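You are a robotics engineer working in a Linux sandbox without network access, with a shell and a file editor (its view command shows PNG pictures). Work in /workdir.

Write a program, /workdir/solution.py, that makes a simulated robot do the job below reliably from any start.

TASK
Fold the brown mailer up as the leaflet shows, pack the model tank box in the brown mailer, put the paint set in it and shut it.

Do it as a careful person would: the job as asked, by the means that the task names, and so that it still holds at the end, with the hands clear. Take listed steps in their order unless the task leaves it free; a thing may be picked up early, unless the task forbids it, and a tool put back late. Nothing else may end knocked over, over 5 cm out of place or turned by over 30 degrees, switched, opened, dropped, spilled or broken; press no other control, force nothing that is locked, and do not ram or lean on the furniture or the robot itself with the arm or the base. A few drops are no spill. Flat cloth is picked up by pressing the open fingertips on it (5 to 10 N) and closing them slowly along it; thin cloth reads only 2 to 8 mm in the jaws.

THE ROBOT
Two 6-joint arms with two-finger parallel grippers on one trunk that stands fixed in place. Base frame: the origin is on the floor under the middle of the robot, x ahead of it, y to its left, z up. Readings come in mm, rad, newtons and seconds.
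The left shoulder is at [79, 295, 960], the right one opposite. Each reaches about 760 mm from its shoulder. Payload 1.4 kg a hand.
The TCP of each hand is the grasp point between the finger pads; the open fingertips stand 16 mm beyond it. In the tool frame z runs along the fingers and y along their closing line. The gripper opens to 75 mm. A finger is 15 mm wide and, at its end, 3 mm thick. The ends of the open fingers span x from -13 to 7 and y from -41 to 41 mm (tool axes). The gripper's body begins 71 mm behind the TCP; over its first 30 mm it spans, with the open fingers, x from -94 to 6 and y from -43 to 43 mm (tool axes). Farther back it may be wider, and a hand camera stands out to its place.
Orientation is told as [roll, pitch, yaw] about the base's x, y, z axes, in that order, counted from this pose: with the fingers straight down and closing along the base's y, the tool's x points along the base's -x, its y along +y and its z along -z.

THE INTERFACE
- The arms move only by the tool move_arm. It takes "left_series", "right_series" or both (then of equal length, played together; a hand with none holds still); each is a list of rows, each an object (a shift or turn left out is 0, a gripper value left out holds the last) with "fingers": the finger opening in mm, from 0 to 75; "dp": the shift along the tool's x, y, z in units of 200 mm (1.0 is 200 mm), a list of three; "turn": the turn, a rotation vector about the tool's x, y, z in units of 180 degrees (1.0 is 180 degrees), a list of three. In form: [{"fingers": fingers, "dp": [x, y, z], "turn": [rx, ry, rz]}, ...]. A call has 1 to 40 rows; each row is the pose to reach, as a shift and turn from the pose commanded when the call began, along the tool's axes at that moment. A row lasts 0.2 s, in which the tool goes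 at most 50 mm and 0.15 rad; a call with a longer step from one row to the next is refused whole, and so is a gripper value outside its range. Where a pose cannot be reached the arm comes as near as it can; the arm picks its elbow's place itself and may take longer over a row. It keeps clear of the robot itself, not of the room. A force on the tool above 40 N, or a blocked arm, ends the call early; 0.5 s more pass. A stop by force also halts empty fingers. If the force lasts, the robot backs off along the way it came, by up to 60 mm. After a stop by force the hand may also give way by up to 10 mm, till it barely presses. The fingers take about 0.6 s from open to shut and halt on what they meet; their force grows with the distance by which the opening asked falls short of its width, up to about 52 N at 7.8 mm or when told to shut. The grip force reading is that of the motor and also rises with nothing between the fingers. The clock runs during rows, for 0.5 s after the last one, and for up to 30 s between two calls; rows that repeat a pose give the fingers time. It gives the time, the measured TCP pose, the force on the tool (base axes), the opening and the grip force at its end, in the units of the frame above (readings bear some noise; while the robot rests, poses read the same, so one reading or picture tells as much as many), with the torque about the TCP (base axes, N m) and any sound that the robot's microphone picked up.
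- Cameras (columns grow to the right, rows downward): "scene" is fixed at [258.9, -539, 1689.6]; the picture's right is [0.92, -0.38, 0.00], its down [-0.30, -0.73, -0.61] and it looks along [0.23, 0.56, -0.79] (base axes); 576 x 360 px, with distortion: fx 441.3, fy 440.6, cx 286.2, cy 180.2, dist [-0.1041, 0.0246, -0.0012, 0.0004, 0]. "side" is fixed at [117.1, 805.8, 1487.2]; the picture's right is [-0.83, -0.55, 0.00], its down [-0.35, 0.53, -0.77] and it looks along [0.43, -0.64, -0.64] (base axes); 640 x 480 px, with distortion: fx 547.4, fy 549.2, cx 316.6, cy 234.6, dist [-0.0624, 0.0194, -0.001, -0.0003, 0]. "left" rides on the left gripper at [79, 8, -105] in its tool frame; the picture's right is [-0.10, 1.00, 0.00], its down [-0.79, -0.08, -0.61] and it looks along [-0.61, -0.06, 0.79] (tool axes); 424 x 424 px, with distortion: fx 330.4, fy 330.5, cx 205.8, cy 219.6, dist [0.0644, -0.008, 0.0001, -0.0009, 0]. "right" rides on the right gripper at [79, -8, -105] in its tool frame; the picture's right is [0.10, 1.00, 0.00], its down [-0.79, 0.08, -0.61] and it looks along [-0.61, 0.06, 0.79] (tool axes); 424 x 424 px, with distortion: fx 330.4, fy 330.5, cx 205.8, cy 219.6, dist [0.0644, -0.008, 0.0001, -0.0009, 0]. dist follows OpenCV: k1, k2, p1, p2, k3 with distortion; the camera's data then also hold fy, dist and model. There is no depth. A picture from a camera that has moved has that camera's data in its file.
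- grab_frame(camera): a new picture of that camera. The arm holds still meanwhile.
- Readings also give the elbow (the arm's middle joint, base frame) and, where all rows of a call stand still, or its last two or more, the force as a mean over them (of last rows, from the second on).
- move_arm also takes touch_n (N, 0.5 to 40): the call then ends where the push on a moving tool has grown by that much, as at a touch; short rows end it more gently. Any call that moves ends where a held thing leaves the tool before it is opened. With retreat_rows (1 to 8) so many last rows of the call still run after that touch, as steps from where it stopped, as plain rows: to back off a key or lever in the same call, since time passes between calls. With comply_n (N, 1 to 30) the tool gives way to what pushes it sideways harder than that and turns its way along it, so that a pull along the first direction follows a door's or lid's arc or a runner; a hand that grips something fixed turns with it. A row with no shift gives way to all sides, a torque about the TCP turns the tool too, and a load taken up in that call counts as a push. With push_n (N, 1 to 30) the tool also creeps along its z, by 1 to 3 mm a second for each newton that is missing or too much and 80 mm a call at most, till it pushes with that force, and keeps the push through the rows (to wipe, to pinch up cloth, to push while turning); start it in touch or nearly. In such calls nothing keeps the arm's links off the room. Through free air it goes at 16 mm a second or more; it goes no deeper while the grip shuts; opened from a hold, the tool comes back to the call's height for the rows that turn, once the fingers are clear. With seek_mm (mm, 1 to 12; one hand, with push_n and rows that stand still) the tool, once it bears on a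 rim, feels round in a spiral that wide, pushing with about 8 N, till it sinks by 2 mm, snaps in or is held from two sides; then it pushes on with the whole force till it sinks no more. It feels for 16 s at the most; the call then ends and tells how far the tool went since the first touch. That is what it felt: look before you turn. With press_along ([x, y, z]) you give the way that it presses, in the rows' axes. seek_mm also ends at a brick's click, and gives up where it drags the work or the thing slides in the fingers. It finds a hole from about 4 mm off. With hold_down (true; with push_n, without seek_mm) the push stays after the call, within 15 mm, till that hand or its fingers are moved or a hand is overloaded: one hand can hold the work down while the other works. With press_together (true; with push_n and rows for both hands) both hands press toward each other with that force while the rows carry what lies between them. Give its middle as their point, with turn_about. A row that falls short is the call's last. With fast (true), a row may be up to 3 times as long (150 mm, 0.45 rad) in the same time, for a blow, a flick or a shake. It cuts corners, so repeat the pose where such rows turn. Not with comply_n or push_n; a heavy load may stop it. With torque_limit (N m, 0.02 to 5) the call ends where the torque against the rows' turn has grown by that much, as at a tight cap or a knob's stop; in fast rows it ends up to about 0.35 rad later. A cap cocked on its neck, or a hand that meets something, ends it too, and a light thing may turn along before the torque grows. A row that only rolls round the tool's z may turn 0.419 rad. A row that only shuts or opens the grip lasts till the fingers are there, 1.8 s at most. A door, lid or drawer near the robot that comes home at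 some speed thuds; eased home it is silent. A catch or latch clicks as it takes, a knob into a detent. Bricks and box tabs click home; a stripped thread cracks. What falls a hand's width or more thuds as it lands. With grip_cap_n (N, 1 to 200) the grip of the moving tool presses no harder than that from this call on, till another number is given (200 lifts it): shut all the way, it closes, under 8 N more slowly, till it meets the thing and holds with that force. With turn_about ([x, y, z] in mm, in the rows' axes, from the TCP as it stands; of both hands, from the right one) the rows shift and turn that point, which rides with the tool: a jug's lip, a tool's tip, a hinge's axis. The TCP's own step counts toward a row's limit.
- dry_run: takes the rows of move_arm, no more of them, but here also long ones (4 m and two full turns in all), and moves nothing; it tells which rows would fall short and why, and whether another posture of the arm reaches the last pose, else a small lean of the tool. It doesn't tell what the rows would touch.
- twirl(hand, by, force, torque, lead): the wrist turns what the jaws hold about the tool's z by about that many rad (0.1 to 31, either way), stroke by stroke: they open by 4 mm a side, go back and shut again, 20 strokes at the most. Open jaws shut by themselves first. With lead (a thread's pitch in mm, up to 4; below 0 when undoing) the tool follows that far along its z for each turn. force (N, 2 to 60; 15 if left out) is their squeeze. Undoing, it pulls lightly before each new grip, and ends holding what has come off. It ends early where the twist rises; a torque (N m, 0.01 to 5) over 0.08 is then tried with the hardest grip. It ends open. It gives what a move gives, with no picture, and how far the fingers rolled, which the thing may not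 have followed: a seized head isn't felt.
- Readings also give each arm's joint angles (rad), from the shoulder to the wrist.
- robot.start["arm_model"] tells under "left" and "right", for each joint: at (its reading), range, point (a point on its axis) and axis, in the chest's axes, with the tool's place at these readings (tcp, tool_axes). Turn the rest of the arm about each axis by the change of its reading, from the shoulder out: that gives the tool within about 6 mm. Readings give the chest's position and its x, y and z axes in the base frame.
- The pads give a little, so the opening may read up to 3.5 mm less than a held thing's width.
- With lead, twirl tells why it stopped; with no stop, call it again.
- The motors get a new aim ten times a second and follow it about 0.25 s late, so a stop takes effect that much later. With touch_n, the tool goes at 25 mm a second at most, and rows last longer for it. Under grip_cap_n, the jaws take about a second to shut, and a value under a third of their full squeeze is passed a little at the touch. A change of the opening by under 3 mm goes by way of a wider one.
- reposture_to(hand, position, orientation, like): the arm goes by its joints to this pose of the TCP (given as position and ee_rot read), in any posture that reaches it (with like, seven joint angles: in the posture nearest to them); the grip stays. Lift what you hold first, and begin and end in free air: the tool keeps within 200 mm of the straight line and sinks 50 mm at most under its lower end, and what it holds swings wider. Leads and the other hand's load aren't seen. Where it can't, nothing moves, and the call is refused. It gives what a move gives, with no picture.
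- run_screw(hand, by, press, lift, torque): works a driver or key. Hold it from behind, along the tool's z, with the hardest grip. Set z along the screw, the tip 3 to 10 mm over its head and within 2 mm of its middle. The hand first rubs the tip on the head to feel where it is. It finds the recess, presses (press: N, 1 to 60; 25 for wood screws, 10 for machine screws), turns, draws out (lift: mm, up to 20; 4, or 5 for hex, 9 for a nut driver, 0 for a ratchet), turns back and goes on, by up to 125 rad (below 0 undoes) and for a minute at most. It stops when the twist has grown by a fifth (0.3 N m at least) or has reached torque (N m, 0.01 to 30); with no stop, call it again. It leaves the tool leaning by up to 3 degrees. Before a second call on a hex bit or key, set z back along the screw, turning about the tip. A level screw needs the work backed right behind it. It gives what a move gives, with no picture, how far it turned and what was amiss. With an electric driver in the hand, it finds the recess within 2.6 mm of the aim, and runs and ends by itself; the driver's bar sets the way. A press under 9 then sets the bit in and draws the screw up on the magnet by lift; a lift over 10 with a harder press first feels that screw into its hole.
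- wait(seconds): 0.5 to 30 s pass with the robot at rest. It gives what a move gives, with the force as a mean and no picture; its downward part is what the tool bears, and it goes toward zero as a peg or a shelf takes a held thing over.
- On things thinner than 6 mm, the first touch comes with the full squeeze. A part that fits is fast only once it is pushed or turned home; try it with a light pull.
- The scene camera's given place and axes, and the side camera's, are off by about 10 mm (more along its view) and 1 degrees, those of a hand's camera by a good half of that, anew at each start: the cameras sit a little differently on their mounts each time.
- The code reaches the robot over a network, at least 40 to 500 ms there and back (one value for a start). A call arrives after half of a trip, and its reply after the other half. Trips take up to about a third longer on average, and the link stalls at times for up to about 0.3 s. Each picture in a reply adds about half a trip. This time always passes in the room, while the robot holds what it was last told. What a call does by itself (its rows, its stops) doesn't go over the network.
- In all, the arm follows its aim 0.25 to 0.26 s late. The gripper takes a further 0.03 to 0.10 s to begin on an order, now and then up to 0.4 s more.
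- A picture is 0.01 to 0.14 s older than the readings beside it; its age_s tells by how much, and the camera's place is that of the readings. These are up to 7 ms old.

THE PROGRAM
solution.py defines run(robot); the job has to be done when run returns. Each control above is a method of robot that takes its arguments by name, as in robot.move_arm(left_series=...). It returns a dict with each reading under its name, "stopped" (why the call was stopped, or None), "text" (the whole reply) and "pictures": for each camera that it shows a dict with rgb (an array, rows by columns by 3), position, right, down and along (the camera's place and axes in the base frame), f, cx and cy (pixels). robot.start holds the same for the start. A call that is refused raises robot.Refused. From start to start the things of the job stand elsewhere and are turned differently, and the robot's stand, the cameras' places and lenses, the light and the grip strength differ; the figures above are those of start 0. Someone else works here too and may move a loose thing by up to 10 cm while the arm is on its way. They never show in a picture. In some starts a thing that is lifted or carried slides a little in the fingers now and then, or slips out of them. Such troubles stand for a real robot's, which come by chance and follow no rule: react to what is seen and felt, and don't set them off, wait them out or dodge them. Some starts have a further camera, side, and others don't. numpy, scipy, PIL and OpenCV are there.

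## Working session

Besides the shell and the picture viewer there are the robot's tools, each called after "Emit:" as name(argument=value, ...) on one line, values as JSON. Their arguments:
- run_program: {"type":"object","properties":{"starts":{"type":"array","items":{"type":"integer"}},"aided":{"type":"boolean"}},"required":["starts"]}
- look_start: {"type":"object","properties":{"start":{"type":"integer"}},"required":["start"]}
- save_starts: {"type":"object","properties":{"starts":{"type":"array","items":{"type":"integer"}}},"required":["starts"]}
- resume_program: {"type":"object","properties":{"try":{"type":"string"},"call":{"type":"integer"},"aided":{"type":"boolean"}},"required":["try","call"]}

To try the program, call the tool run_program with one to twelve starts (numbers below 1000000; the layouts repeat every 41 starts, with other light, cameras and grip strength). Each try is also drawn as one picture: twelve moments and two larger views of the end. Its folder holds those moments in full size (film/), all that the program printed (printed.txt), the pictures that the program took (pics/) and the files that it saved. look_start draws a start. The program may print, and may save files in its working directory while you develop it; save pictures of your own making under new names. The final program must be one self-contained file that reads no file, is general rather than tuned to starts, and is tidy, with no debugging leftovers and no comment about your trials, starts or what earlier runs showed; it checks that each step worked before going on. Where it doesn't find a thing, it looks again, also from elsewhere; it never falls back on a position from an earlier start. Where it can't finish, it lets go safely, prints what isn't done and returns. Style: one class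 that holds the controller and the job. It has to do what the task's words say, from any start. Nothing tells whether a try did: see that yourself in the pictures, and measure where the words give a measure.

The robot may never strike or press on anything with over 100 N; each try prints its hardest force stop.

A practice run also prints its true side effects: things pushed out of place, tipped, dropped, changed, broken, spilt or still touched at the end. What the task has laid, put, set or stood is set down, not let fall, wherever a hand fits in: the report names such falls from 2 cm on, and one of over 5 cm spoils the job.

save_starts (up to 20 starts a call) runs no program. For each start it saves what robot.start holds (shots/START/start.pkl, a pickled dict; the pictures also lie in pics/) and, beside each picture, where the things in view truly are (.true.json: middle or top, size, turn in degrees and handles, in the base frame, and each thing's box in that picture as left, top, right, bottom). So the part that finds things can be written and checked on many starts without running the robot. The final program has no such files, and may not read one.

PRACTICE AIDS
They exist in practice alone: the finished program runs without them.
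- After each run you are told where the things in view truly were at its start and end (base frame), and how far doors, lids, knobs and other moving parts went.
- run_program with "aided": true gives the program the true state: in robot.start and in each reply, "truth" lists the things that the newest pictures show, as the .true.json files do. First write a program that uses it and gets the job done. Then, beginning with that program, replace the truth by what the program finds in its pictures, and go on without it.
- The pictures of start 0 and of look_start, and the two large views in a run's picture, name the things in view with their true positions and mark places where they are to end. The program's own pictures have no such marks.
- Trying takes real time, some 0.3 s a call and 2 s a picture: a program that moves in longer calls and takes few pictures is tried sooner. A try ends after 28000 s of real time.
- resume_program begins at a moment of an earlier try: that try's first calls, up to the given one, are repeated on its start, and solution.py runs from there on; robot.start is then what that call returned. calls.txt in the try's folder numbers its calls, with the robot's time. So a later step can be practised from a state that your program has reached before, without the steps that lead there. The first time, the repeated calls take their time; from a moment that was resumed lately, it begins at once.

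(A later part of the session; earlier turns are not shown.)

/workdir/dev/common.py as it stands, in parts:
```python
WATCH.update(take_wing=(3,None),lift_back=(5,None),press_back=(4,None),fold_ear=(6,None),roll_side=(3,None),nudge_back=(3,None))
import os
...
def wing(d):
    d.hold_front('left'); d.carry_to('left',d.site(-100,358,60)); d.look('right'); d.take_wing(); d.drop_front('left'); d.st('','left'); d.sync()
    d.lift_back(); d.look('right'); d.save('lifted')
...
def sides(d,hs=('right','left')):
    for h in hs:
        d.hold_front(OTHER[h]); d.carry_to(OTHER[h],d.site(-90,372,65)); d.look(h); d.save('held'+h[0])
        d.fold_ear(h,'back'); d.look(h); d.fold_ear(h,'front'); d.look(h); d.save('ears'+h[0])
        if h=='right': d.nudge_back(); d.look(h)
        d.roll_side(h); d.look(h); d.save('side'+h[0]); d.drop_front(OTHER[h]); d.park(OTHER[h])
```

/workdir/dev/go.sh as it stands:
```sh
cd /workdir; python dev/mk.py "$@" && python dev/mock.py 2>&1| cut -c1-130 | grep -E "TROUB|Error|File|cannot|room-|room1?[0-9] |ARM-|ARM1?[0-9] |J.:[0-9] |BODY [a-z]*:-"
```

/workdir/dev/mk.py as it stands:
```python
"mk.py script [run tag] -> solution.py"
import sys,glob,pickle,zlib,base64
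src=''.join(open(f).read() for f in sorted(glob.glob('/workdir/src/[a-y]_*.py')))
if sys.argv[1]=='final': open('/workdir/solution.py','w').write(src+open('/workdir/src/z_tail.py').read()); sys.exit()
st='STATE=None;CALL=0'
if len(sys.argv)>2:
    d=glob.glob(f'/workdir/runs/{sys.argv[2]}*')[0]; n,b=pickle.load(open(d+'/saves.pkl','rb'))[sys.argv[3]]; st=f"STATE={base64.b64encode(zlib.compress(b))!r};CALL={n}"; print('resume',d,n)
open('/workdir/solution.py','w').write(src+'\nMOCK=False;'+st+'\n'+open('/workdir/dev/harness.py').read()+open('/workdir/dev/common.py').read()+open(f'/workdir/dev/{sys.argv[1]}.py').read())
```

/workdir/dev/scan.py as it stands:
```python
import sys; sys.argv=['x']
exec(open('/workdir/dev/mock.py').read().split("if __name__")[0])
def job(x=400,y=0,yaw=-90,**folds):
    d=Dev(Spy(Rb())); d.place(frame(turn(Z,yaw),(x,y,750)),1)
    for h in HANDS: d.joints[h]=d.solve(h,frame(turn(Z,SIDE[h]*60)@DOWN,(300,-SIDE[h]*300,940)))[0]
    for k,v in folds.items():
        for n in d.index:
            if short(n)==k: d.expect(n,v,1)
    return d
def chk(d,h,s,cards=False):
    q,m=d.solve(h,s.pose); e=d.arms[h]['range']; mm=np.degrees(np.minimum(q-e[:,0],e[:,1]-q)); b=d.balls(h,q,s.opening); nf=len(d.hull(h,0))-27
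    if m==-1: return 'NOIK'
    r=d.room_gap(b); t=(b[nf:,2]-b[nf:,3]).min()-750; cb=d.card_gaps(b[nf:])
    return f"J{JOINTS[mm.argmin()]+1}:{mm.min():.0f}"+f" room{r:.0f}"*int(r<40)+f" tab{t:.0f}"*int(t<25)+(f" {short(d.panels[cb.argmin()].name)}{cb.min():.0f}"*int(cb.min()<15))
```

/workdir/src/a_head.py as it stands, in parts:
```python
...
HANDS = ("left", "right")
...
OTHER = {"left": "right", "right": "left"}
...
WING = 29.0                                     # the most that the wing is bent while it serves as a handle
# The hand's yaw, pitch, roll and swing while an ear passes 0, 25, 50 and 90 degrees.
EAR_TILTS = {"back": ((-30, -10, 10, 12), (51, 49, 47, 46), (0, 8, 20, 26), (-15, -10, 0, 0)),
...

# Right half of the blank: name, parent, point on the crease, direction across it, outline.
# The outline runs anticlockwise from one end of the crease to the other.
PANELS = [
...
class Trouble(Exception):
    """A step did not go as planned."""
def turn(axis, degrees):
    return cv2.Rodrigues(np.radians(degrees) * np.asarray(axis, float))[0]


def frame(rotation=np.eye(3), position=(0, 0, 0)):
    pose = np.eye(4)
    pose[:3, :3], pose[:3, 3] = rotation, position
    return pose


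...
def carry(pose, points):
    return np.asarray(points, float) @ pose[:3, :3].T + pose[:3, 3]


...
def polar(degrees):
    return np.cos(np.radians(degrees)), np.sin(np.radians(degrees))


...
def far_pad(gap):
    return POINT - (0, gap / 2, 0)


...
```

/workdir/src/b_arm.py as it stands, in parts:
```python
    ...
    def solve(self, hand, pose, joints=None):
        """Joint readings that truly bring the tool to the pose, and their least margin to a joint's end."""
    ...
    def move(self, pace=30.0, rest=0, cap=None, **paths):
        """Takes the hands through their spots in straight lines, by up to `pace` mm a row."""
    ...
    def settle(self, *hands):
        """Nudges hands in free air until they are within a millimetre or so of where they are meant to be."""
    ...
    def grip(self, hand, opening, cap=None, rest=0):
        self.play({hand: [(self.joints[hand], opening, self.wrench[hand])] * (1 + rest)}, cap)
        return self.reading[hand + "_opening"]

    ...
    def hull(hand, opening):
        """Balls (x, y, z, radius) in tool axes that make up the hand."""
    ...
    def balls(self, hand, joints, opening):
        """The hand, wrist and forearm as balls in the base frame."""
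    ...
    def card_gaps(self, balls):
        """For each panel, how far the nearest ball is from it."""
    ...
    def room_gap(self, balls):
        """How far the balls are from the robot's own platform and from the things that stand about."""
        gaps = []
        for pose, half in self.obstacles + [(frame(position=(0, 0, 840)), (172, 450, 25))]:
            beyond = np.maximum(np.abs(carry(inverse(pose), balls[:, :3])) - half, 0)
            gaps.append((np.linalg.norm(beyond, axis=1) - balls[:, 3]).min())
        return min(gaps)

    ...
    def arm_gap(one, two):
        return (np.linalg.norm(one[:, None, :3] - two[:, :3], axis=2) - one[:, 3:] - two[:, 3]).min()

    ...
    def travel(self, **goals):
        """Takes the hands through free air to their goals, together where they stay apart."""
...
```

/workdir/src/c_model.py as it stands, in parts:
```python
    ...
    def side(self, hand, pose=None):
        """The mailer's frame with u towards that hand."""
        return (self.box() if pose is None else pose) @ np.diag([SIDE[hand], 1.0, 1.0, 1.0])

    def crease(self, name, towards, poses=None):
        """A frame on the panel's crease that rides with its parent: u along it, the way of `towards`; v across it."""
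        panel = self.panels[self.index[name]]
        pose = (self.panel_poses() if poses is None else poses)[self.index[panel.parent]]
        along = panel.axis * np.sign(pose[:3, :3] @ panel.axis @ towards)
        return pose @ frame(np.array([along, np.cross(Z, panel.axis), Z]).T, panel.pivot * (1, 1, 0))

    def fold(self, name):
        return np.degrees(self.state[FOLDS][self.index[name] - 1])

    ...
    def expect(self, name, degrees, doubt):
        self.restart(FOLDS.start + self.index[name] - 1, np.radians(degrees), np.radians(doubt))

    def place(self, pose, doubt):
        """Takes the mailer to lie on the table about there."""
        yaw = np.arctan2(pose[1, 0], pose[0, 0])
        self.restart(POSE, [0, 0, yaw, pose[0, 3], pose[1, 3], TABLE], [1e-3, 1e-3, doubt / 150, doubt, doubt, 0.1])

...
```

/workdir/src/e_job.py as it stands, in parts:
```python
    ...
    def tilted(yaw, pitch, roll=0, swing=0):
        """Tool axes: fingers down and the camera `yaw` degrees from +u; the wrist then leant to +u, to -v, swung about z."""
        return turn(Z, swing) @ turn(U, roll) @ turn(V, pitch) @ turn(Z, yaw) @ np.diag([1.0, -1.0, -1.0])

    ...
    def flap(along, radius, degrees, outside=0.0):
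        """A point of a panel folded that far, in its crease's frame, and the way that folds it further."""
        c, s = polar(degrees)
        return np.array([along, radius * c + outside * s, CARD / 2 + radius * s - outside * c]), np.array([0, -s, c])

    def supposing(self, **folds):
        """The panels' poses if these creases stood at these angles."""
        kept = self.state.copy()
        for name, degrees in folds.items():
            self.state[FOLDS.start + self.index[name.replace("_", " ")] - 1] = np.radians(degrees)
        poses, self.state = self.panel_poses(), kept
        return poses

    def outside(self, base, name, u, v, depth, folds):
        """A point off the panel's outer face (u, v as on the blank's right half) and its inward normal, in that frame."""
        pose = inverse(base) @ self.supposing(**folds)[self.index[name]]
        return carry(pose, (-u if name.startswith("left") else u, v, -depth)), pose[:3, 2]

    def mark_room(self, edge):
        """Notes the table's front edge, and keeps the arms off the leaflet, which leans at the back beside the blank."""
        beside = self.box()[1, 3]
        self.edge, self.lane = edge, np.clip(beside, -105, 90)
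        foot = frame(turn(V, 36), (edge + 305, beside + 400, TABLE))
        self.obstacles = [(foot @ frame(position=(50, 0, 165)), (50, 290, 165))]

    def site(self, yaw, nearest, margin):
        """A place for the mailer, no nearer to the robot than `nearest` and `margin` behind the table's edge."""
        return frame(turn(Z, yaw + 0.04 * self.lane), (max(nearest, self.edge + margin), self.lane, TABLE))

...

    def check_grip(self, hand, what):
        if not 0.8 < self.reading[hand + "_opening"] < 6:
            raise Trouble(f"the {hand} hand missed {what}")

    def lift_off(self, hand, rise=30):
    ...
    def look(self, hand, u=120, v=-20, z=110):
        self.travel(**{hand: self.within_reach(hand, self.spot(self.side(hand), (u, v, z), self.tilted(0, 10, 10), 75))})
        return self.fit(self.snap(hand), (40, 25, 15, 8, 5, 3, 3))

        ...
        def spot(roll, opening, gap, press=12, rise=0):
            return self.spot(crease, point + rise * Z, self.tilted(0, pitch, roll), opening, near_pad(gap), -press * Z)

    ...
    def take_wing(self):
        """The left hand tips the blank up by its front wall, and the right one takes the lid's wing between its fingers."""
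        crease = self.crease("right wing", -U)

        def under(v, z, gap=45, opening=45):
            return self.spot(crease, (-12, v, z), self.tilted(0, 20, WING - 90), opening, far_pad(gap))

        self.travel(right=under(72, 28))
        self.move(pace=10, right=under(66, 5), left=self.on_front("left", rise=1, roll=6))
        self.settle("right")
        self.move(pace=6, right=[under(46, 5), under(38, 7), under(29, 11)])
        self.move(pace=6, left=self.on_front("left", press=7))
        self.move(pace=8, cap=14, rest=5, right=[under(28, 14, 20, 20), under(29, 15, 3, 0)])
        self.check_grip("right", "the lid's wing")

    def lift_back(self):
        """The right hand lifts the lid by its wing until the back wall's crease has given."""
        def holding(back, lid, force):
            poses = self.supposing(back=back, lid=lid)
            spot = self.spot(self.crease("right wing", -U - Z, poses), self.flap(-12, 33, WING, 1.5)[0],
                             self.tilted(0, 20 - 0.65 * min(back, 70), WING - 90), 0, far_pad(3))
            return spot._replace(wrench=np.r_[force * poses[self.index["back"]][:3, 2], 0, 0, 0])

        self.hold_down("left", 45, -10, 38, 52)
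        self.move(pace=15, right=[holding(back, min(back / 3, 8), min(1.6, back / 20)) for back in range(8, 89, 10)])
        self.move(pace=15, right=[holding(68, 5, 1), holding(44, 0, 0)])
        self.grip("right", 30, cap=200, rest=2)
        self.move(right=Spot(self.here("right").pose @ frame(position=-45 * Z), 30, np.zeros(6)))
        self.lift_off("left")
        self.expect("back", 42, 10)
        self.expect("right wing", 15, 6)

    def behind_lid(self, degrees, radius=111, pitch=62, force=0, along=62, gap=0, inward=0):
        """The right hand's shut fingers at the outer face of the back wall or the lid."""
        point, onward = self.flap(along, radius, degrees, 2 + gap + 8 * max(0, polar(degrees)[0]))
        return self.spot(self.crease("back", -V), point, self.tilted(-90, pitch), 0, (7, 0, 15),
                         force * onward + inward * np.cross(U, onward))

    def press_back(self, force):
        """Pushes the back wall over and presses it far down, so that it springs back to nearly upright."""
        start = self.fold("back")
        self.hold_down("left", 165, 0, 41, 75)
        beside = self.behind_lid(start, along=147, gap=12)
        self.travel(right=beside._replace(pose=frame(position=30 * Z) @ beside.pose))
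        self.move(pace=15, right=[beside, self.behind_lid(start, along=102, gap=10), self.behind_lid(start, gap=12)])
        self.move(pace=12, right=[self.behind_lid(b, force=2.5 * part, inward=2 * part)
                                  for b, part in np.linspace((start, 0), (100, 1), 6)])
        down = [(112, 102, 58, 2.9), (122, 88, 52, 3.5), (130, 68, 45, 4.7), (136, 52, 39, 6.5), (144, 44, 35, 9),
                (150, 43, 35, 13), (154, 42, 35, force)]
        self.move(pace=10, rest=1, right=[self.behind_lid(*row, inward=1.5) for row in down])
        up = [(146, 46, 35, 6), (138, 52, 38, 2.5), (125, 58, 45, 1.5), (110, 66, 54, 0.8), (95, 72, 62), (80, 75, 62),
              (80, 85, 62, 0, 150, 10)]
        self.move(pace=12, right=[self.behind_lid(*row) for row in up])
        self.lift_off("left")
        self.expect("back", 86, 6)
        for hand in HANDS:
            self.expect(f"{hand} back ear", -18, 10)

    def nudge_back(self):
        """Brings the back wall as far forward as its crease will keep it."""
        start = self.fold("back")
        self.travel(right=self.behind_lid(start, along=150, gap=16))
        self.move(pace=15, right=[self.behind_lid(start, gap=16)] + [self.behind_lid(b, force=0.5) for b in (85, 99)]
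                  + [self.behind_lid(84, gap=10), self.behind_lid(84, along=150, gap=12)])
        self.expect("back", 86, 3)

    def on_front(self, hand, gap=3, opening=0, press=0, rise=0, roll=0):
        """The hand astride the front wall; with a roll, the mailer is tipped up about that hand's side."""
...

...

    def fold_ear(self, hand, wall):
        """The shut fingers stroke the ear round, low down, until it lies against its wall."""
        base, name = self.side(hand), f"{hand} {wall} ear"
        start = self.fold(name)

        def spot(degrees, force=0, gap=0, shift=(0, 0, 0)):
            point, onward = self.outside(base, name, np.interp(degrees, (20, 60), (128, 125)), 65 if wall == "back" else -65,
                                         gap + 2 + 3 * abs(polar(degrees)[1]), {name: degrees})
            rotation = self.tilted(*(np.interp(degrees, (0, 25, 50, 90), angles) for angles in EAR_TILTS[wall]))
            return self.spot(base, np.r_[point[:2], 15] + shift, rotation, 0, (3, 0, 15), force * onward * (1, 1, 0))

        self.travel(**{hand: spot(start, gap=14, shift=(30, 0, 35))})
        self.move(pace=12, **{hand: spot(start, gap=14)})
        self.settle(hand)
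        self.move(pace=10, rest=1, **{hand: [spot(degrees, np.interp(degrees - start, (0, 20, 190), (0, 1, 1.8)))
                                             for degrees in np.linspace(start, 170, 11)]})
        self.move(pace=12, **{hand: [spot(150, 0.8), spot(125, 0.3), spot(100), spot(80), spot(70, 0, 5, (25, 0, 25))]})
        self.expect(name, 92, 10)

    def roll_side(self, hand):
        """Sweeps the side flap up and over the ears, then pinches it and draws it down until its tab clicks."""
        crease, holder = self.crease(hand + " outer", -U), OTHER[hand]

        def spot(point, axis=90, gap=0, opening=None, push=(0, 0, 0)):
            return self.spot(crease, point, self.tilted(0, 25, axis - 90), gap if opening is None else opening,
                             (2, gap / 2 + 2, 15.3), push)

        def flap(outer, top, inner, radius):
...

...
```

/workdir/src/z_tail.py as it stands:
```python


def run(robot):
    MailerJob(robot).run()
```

```bash
cd /workdir; cat > dev/s18.py <<'E'
exec(open('/workdir/dev/scan.py').read())
import itertools
def setup(h,lane,edge=175):
    d=job(400,lane,-90); d.mark_room(edge); d.place(d.site(-90,372,65),1)
    if lane>80: d.place(frame(turn(Z,-90),(400,lane-0,750)),1); d.mark_room(edge); d.place(d.site(-90,372,65),1)
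    d.expect('front',90,1); o=OTHER[h]
    if h=='left':
        for n,a in (("outer", 90), ("top", 80), ("inner", 98), ("front ear", 90), ("back ear", 90)): d.expect('right '+n,a,1)
    d.joints[o]=d.solve(o,d.on_front(o).pose)[0]; d.opening[o]=0
    return d
def ev(d,h,e,ang):
    name=h+' back ear'; base=d.side(h); d.expect('back',90,1); d.expect(name,e,1)
    p,on=d.outside(base,name,np.interp(e,(20,60),(128,125)),65,2+3*abs(polar(e)[1]),{name:e})
    s=d.spot(base,np.r_[p[:2],15],d.tilted(*ang),0,(3,0,15))
    q,m=d.solve(h,s.pose)
    if m<0: return None
    b=d.balls(h,q,0); nf=len(d.hull(h,0))-27; cg=d.card_gaps(b); I=d.index
    w=cg[I[h+' wing']]
    for ba in (84,96):
        d.expect('back',ba,1); w=min(w,d.card_gaps(b)[I[h+' wing']])
    d.expect('back',90,1)
    tipless=b[np.linalg.norm(b[:,:3]-carry(s.pose,(3,0,15)),axis=1)>16]
    return dict(J=np.degrees(m),wing=w,lid=min(cg[I['lid']],cg[I['tuck']]),ear=d.card_gaps(tipless)[I[name]],back=cg[I['back']],fe=min(cg[I[h+' front ear']],cg[I['front']]),tab=(b[nf:,2]-b[nf:,3]).min()-753,room=d.room_gap(b),arm=d.arm_gap(b,d.balls(OTHER[h],d.joints[OTHER[h]],0)))
D=[(h,setup(h,l,ed)) for h in HANDS for l,ed in ((-105,175),(90,175),(0,340))]
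NEED=dict(J=8,wing=15,lid=8,ear=0,back=0,fe=8,tab=12,room=15,arm=25)
def score(e,ang):
    W={}
    for h,d in D:
        r=ev(d,h,e,ang)
        if r is None: return -99,{}
        for k,v in r.items(): W[k]=min(W.get(k,999),v)
    return min((W[k]-NEED[k])*(3 if k in('ear','back') else 1) for k in W),W
if __name__=='__main__':
  from multiprocessing import Pool
  def best(e):
    out=[]
    for a in itertools.product((-90,-60,-30,0,20),(45,52,60,66),(-10,5,20,35),(-30,-15,0)):
        out.append((score(e,a),a))
    out.sort(key=lambda x:-x[0][0]); return e,out[:5]
  with Pool() as P:
    for e,out in P.map(best,(-25,10,40,70,100,135,165)):
        for (s,W),a in out: print(e,a,round(s),' '.join(f'{k}{v:.0f}' for k,v in W.items()))
        print()
E
nproc; python dev/mk.py t1; time python dev/s18.py
```

```text
2
-25 (-90, 45, 20, -15) 5 J47 wing20 lid48 ear2 back37 fe25 tab35 room24 arm172
-25 (-90, 52, 5, -30) 4 J43 wing32 lid47 ear3 back37 fe18 tab38 room19 arm152
-25 (-90, 45, 5, -30) 4 J49 wing22 lid47 ear1 back36 fe24 tab49 room22 arm142
-25 (-60, 52, 5, -30) 3 J44 wing23 lid48 ear1 back37 fe37 tab20 room25 arm173
-25 (-90, 52, 20, -15) 2 J39 wing31 lid48 ear3 back37 fe35 tab24 room17 arm183

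10 (-90, 52, 20, -15) 11 J38 wing42 lid47 ear4 back38 fe43 tab24 room38 arm178
10 (-90, 52, 20, -30) 10 J30 wing40 lid47 ear3 back37 fe22 tab24 room48 arm159
10 (-60, 52, -10, -30) 9 J37 wing41 lid48 ear3 back38 fe49 tab36 room24 arm178
10 (-90, 45, 20, 0) 8 J41 wing33 lid48 ear3 back38 fe60 tab35 room27 arm179
10 (-90, 52, 5, -30) 8 J40 wing41 lid47 ear3 back38 fe27 tab38 room40 arm159

40 (-60, 52, -10, -30) 18 J38 wing38 lid44 ear6 back36 fe47 tab36 room40 arm162
40 (-90, 45, -10, -30) 17 J43 wing34 lid47 ear6 back37 fe48 tab34 room39 arm150
40 (-90, 52, 5, -15) 16 J37 wing40 lid45 ear6 back36 fe42 tab38 room31 arm162
40 (-90, 45, 5, -15) 14 J44 wing29 lid45 ear5 back36 fe43 tab49 room38 arm162
40 (-90, 52, 5, -30) 13 J35 wing44 lid46 ear4 back38 fe35 tab38 room56 arm153

70 (-90, 52, 5, -30) 21 J31 wing36 lid44 ear9 back34 fe36 tab38 room58 arm141
70 (-90, 52, 5, -15) 13 J38 wing28 lid41 ear11 back33 fe39 tab38 room42 arm143
70 (-90, 52, 20, -30) 12 J22 wing35 lid44 ear7 back34 fe26 tab24 room49 arm142
70 (-90, 52, 20, -15) 12 J33 wing27 lid41 ear10 back33 fe39 tab24 room61 arm143
70 (-90, 60, 5, -15) 11 J29 wing40 lid42 ear13 back33 fe42 tab23 room34 arm143

100 (-90, 52, -10, -30) 8 J38 wing23 lid41 ear14 back28 fe32 tab22 room52 arm122
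100 (-90, 52, 5, -30) 7 J29 wing22 lid39 ear13 back30 fe23 tab38 room55 arm122
100 (-90, 60, 5, -15) 6 J30 wing21 lid37 ear11 back26 fe32 tab22 room39 arm123
100 (-90, 52, 20, -30) 5 J20 wing20 lid39 ear12 back32 fe14 tab24 room46 arm122
100 (20, 52, 20, 0) 4 J14 wing25 lid48 ear3 back35 fe13 tab16 room35 arm98

135 (20, 45, 5, -30) -1 J25 wing18 lid32 ear-0 back28 fe7 tab25 room52 arm42
135 (20, 45, 20, 0) -2 J25 wing13 lid35 ear5 back27 fe10 tab32 room47 arm62
135 (0, 45, 20, -15) -3 J23 wing21 lid36 ear1 back28 fe5 tab18 room48 arm48
135 (20, 52, 20, 0) -3 J21 wing12 lid35 ear7 back27 fe10 tab16 room40 arm75
135 (0, 45, 20, -30) -4 J20 wing25 lid37 ear-0 back28 fe4 tab18 room38 arm30

165 (20, 45, 20, -15) -5 J24 wing10 lid25 ear6 back10 fe7 tab32 room54 arm38
165 (0, 45, 35, 0) -7 J22 wing11 lid27 ear7 back10 fe1 tab16 room54 arm49
165 (20, 52, 20, -15) -7 J22 wing11 lid27 ear7 back10 fe1 tab16 room53 arm49
165 (0, 45, 20, -30) -7 J25 wing12 lid20 ear1 back10 fe5 tab18 room57 arm18
165 (20, 52, 5, -30) -7 J25 wing8 lid21 ear3 back10 fe6 tab8 room64 arm41

real	1m59.688s
user	3m26.129s
sys	0m0.225s
```

```bash
cd /workdir; cat > dev/s19.py <<'E'
src=open('/workdir/dev/s18.py').read().split("if __name__=='__main__':\n  from")[0]; exec(src)
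def show(T,K):
    for e in (-25,0,30,60,80,90,100,110,120,135,150,168):
        a=tuple(round(float(np.interp(e,K,t))) for t in T); s,W=score(e,a); print(e,a,round(s),' '.join(f'{k}{v:.0f}' for k,v in W.items()))
    print()
show(((-90,-90,-90,10,12),(50,52,52,46,45),(12,8,8,24,24),(-24,-20,-26,-8,-10)),(-25,20,80,120,170))
show(((-90,-90,-40,10,12),(50,52,52,46,45),(12,8,16,24,24),(-24,-20,-22,-8,-10)),(-25,50,85,120,170))
show(((-30,-10,10,12),(51,49,47,46),(0,8,20,26),(-15,-10,0,0)),(0,25,50,90))
E
python dev/s19.py
```

```text
-25 (-90, 50, 12, -24) 6 J44 wing27 lid47 ear3 back37 fe16 tab41 room21 arm161
0 (-90, 51, 10, -22) 8 J41 wing38 lid47 ear3 back37 fe29 tab40 room29 arm172
30 (-90, 52, 8, -21) 13 J39 wing43 lid47 ear4 back38 fe36 tab38 room40 arm168
60 (-90, 52, 8, -24) 22 J35 wing37 lid45 ear8 back34 fe38 tab38 room58 arm149
80 (-90, 52, 8, -26) 14 J31 wing29 lid44 ear11 back33 fe33 tab38 room56 arm136
90 (-65, 50, 12, -22) -19 J30 wing-4 lid36 ear8 back30 fe31 tab19 room62 arm129
100 (-40, 49, 16, -17) -20 J28 wing-5 lid33 ear2 back29 fe23 tab4 room65 arm100
110 (-15, 48, 20, -12) -8 J24 wing10 lid33 ear1 back35 fe15 tab4 room50 arm76
120 (10, 46, 24, -8) -3 J19 wing29 lid47 ear2 back33 fe5 tab23 room32 arm66
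135 (11, 46, 24, -9) -8 J20 wing25 lid41 ear4 back28 fe-0 tab24 room38 arm55
150 (11, 45, 24, -9) -7 J22 wing17 lid34 ear5 back20 fe1 tab26 room47 arm46
168 (12, 45, 24, -10) -8 J25 wing7 lid23 ear6 back8 fe9 tab27 room58 arm41

-25 (-90, 50, 12, -24) 6 J44 wing27 lid47 ear3 back37 fe16 tab41 room21 arm161
0 (-90, 51, 11, -23) 8 J42 wing37 lid47 ear3 back37 fe27 tab40 room32 arm170
30 (-90, 51, 9, -21) 12 J40 wing41 lid47 ear4 back38 fe35 tab40 room42 arm168
60 (-76, 52, 10, -21) 12 J36 wing27 lid43 ear8 back33 fe43 tab27 room61 arm150
80 (-47, 52, 15, -22) -12 J26 wing4 lid40 ear5 back32 fe27 tab0 room62 arm128
90 (-33, 51, 17, -20) -15 J24 wing1 lid37 ear2 back33 fe21 tab-3 room54 arm103
100 (-19, 49, 19, -16) -11 J22 wing7 lid39 ear0 back35 fe17 tab1 room48 arm84
110 (-4, 48, 22, -12) -3 J20 wing28 lid45 ear1 back36 fe11 tab9 room39 arm73
120 (10, 46, 24, -8) -3 J19 wing29 lid47 ear2 back33 fe5 tab23 room32 arm66
135 (11, 46, 24, -9) -8 J20 wing25 lid41 ear4 back28 fe-0 tab24 room38 arm55
150 (11, 45, 24, -9) -7 J22 wing17 lid34 ear5 back20 fe1 tab26 room47 arm46
168 (12, 45, 24, -10) -8 J25 wing7 lid23 ear6 back8 fe9 tab27 room58 arm41

-25 (-30, 51, 0, -15) -5 J38 wing10 lid46 ear-1 back38 fe98 tab7 room26 arm174
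0 (-30, 51, 0, -15) -5 J38 wing10 lid46 ear1 back37 fe86 tab7 room42 arm170
30 (-6, 49, 10, -8) -18 J40 wing-3 lid44 ear-4 back35 fe57 tab6 room60 arm132
60 (10, 47, 22, 0) -10 J20 wing28 lid45 ear-3 back36 fe29 tab20 room43 arm115
80 (12, 46, 24, 0) -4 J22 wing31 lid49 ear-1 back36 fe17 tab24 room32 arm100
90 (12, 46, 26, 0) -1 J21 wing32 lid50 ear-0 back36 fe12 tab25 room27 arm93
100 (12, 46, 26, 0) 2 J20 wing30 lid49 ear1 back35 fe10 tab25 room28 arm86
110 (12, 46, 26, 0) 3 J20 wing27 lid47 ear3 back35 fe11 tab25 room31 arm79
120 (12, 46, 26, 0) 0 J21 wing25 lid45 ear4 back33 fe8 tab25 room34 arm72
135 (12, 46, 26, 0) -3 J22 wing19 lid38 ear5 back27 fe5 tab25 room41 arm63
150 (12, 46, 26, 0) -4 J24 wing11 lid31 ear7 back19 fe6 tab25 room51 arm56
168 (12, 46, 26, 0) -16 J28 wing-1 lid19 ear5 back7 fe12 tab25 room44 arm53
```

```bash
cd /workdir; python - <<'E'
import re
p='src/e_job.py'; s=open(p).read()
def rep(a,b):
    global s
    assert s.count(a)==1,(s.count(a),a); s=s.replace(a,b)
rep('''    def check_grip(self, hand, what):
        if not 0.8 < self.reading[hand + "_opening"] < 6:
            raise Trouble(f"the {hand} hand missed {what}")
''','''    def check_grip(self, hand, what, cap=200):
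        """Gives the fingers time to shut on a single layer of card, and shuts them anew if they hold it too weakly."""
        for _ in range(3):
            if self.reading[hand + "_opening"] < 6:
                if self.reading[hand + "_grip_force"] > min(cap, 40) * 0.6:
                    break
                self.grip(hand, 8, cap)
            self.grip(hand, 0, cap, rest=3)
        if not 0.8 < self.reading[hand + "_opening"] < 6:
            raise Trouble(f"the {hand} hand missed {what}")
''')
rep('''self.check_grip("right", "the lid's wing")''','''self.check_grip("right", "the lid's wing", 14)''')
rep('''        def holding(back, lid, force):
            poses = self.supposing(back=back, lid=lid)
            spot = self.spot(self.crease("right wing", -U - Z, poses), self.flap(-12, 33, WING, 1.5)[0],
                             self.tilted(0, 20 - 0.65 * min(back, 70), WING - 90), 0, far_pad(3))
''','''        def holding(back, lid, force, wing=WING):
            poses = self.supposing(back=back, lid=lid)
            spot = self.spot(self.crease("right wing", -U - Z, poses), self.flap(-12, 33, wing, 1.5)[0],
                             self.tilted(0, 20 - 0.65 * min(back, 70), wing - 90), 0, far_pad(3))
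''')
rep('''right=[holding(68, 5, 1), holding(44, 0, 0)])''','''right=[holding(74, 5, 1.2, 10), holding(62, 3, 0.8, -16), holding(48, 0, 0, 0)])''')
rep('''self.expect("right wing", 15, 6)''','''self.expect("right wing", 0, 6)''')
rep('''gap=0, inward=0):''','''gap=0, inward=0, down=0):''')
rep('''force * onward + inward * np.cross(U, onward))''','''force * onward + inward * np.cross(U, onward) - down * Z)''')
rep('''(144, 44, 35, 9),
                (150, 43, 35, 13), (154, 42, 35, force)]
        self.move(pace=10, rest=1, right=[self.behind_lid(*row, inward=1.5) for row in down])
''','''(144, 47, 35, 9),
                (150, 47, 35, 13)]
        self.move(pace=10, right=[self.behind_lid(*row, inward=1.5) for row in down])
        for extra in (1.5, 4, 6.5):
            self.move(pace=10, rest=1, right=self.behind_lid(154, 47, 35, 14, inward=1.5, down=extra))
''')
a=s.index('    def fold_ear'); b=s.index('    def roll_side')
s=s[:a]+'''    def stroke_ear(self, hand, wall, tilt, end):
        """The shut fingers stroke the ear round, low down, and go back the way they came."""
        base, name = self.side(hand), f"{hand} {wall} ear"
        start, rest = self.fold(name), 0.53 * end

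        def spot(degrees, force=0, gap=0, shift=(0, 0, 0)):
            point, onward = self.outside(base, name, np.interp(degrees, (20, 60), (126, 124)), 65 if wall == "back" else -65,
                                         gap + 2 + 3 * abs(polar(degrees)[1]), {name: degrees})
            return self.spot(base, np.r_[point[:2], 14] + shift, self.tilted(*tilt), 0, (3, 0, 15), force * onward * (1, 1, 0))

        self.travel(**{hand: spot(start, gap=14, shift=(30, 0, 20))})
        self.move(pace=12, **{hand: spot(start, gap=14)})
        self.settle(hand)
        self.move(pace=10, rest=1, **{hand: [spot(degrees, np.interp(degrees - start, (0, 20, 190), (0, 1, 1.8)))
                                             for degrees in np.linspace(start, end, int((end - start) / 18) + 2)]})
        back = [spot(degrees, force) for degrees, force in np.linspace((end - 15, 0.8), (rest - 12, 0), 4)]
        self.move(pace=12, **{hand: back + [spot(rest - 20, 0, 5, (25, 0, 20))]})
        self.expect(name, rest, 10)

    def fold_ears(self, hand):
        self.stroke_ear(hand, "back", (-90, 52, 8, -25), 115)
        self.look(hand)
        self.stroke_ear(hand, "back", (12, 46, 24, -6), 170)
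        self.stroke_ear(hand, "front", (0, 45, 2, 0), 170)

'''+s[b:]
rep("for b in (85, 99)]","for b in (85, 101)]")
open(p,'w').write(s)
p='src/a_head.py'; s=open(p).read()
a=s.index("# The hand's yaw, pitch"); b=s.index("\n# Right half")
s=s[:a]+s[b:]; open(p,'w').write(s)
p='dev/common.py'; s=open(p).read()
rep("d.fold_ear(h,'back'); d.look(h); d.fold_ear(h,'front'); d.look(h);","d.fold_ears(h); d.look(h);")
rep("lift_back=(5,None),press_back=(4,None),fold_ear=(6,None)","lift_back=(9,None),press_back=(6,None),stroke_ear=(12,None)")
open(p,'w').write(s)
E
cat > dev/t2.py <<'E'
def script(d):
    wing(d); back(d); sides(d)
E
sh dev/go.sh t1; for c in "(359,-121,-83,175)" "(359,121,-83,175)" "(459,21,-83,340)"; do echo $c; CFG=$c sh dev/go.sh t1; done
```

```text
TROUBLE the right hand cannot reach [ 454. -163.  863.]
  File "solution.py", line 1070, in script
  File "solution.py", line 1055, in wing
  File "solution.py", line 829, in lift_back
(359,-121,-83,175)
swing_front:784 r n3 J4:20 room14   fing front:5 
swing_front:786 r n3 J4:21 room19   fing front:-0 
swing_front:787 r n10 J4:21 room19 ARM40  fing front:-3 
TROUBLE the right hand cannot reach [ 436. -250.  867.]
  File "solution.py", line 1070, in script
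  File "solution.py", line 1055, in wing
  File "solution.py", line 829, in lift_back
(359,121,-83,175)
swing_front:784 l n3 J4:21 room16   fing front:5 
lift_back:829 r n13 J6:8   bodytable23 fing  
lift_back:831 r n2 J6:8    fing  
look:1015 r n20 J6:7    fing  
hold_down:679 l n14 J7:6    fing  
(459,21,-83,340)
calibrate:740 r n14 J5:9    fing  
TROUBLE the right hand cannot reach [ 500. -118.  863.]
  File "solution.py", line 1070, in script
  File "solution.py", line 1055, in wing
  File "solution.py", line 829, in lift_back
```

```bash
cd /workdir; cat > dev/s20.py <<'E'
exec(open('/workdir/dev/scan.py').read())
for lane,edge in ((-105,175),(0,175),(90,175),(0,340)):
    d=job(400,lane,-90); d.mark_room(edge); d.place(d.site(-103,358,60),1); print(lane,edge)
    for back in (55,65,75,85):
      for wing in (-5,-16):
        poses=d.supposing(back=back,lid=4)
        print(' ',back,wing,[chk(d,'right',d.spot(d.crease("right wing", -U - Z, poses), d.flap(-12, 33, wing, 1.5)[0], d.tilted(0,p,wing-90),0,far_pad(3))) for p in (-20,-28,-36,-44)])
E
python dev/s20.py
```

```text
-105 175
  55 -5 ['J5:-3', 'J5:0', 'J5:0', 'J5:-1']
  55 -16 ['J5:-35 tab23', 'J5:-28', 'J5:-23', 'J5:-20']
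  65 -5 ['J5:12', 'J5:16', 'J5:16', 'J5:16']
  65 -16 ['J5:-18', 'J5:-9', 'J5:-4', 'J5:-0']
  75 -5 ['J6:18', 'J6:25', 'J5:31', 'J5:31']
  75 -16 ['J7:-8', 'J7:5', 'J5:13', 'J5:16']
  85 -5 ['J6:18', 'J6:26', 'J6:34', 'J7:39']
  85 -16 ['J7:-6', 'J7:7', 'J7:16', 'J7:23']
0 175
  55 -5 ['J6:13', 'J6:20', 'J5:18', 'J5:10']
  55 -16 ['J5:-19 tab23', 'J5:-12', 'J5:-11', 'J5:-12']
  65 -5 ['J6:15', 'J6:22', 'J6:30', 'J5:29']
  65 -16 ['J5:7', 'J5:11', 'J5:12', 'J5:11']
  75 -5 ['J6:18', 'J6:25', 'J6:33', 'J6:41']
  75 -16 ['J6:15', 'J6:23', 'J6:30', 'J5:29']
  85 -5 ['J6:21', 'J6:29', 'J6:38', 'J6:46']
  85 -16 ['J6:18', 'J6:26', 'J6:34', 'J6:43']
90 175
  55 -5 ['J6:14', 'J6:20', 'J6:26', 'J5:15']
  55 -16 ['J6:7 tab23', 'J5:5', 'J5:-6', 'NOIK']
  65 -5 ['J6:19', 'J6:24', 'J6:31', 'J5:35']
  65 -16 ['J6:11', 'J6:19', 'J5:23', 'J5:16']
  75 -5 ['J6:23', 'J6:29', 'J6:36', 'J6:43']
  75 -16 ['J6:15', 'J6:23', 'J6:31', 'J5:35']
  85 -5 ['J6:29', 'J6:35', 'J6:43', 'J6:50']
  85 -16 ['J6:20', 'J6:28', 'J6:37', 'J6:45']
0 340
  55 -5 ['J6:13', 'J5:16', 'J5:6', 'J5:-6']
  55 -16 ['NOIK', 'NOIK', 'NOIK', 'NOIK']
  65 -5 ['J6:15', 'J6:22', 'J5:28', 'J5:20']
  65 -16 ['J5:-4', 'J5:0', 'J5:1', 'J5:-1']
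  75 -5 ['J6:18', 'J6:25', 'J6:33', 'J5:39']
  75 -16 ['J6:15', 'J6:23', 'J5:23', 'J5:21']
  85 -5 ['J6:21', 'J6:29', 'J6:37', 'J6:45']
  85 -16 ['J6:18', 'J6:26', 'J6:34', 'J5:40']
```

```bash
cd /workdir; python - <<'E'
p='src/e_job.py'; s=open(p).read()
def rep(a,b):
    global s
    assert s.count(a)==1,(s.count(a),a); s=s.replace(a,b)
rep("20 - 0.65 * min(back, 70)","20 - 0.66 * back")
rep("right=[holding(74, 5, 1.2, 10), holding(62, 3, 0.8, -16), holding(48, 0, 0, 0)])","right=[holding(85, 8, 1.4, 5), holding(82, 8, 1.2, -18), holding(70, 5, 1, 3), holding(46, 0, 0, 10)])")
open(p,'w').write(s)
E
sh dev/go.sh t1; for c in "(359,-121,-83,175)" "(359,121,-83,175)" "(459,21,-83,340)"; do echo $c; CFG=$c sh dev/go.sh t1; done
```

```text
stroke_ear:916 l n4 J6:48 room19   fing lbe:1 
roll_side:955 l n12 J4:58  ARM17  fing lfe:-0,lbe:4 
(359,-121,-83,175)
swing_front:784 r n3 J4:20 room14   fing front:5 
swing_front:786 r n3 J4:21 room19   fing front:-0 
swing_front:787 r n10 J4:21 room19 ARM40  fing front:-3 
lift_back:829 r n17 J7:7    fing  
look:1015 r n16 J5:6    fing  
nudge_back:867 r n15 J5:2    fing  
look:1015 r n15 J5:2    fing  
stroke_ear:915 l n22 J5:37 room18   fing  
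stroke_ear:916 l n4 J6:54 room8   fing lbe:1 
stroke_ear:918 l n19 J4:47 room13   fing lbe:-4 
(359,121,-83,175)
swing_front:784 l n3 J4:21 room16   fing front:5 
hold_down:679 l n14 J7:6    fing  
(459,21,-83,340)
calibrate:740 r n14 J5:9    fing  
```

```bash
cd /workdir; python dev/mk.py t1
```

```text
(no output)
```

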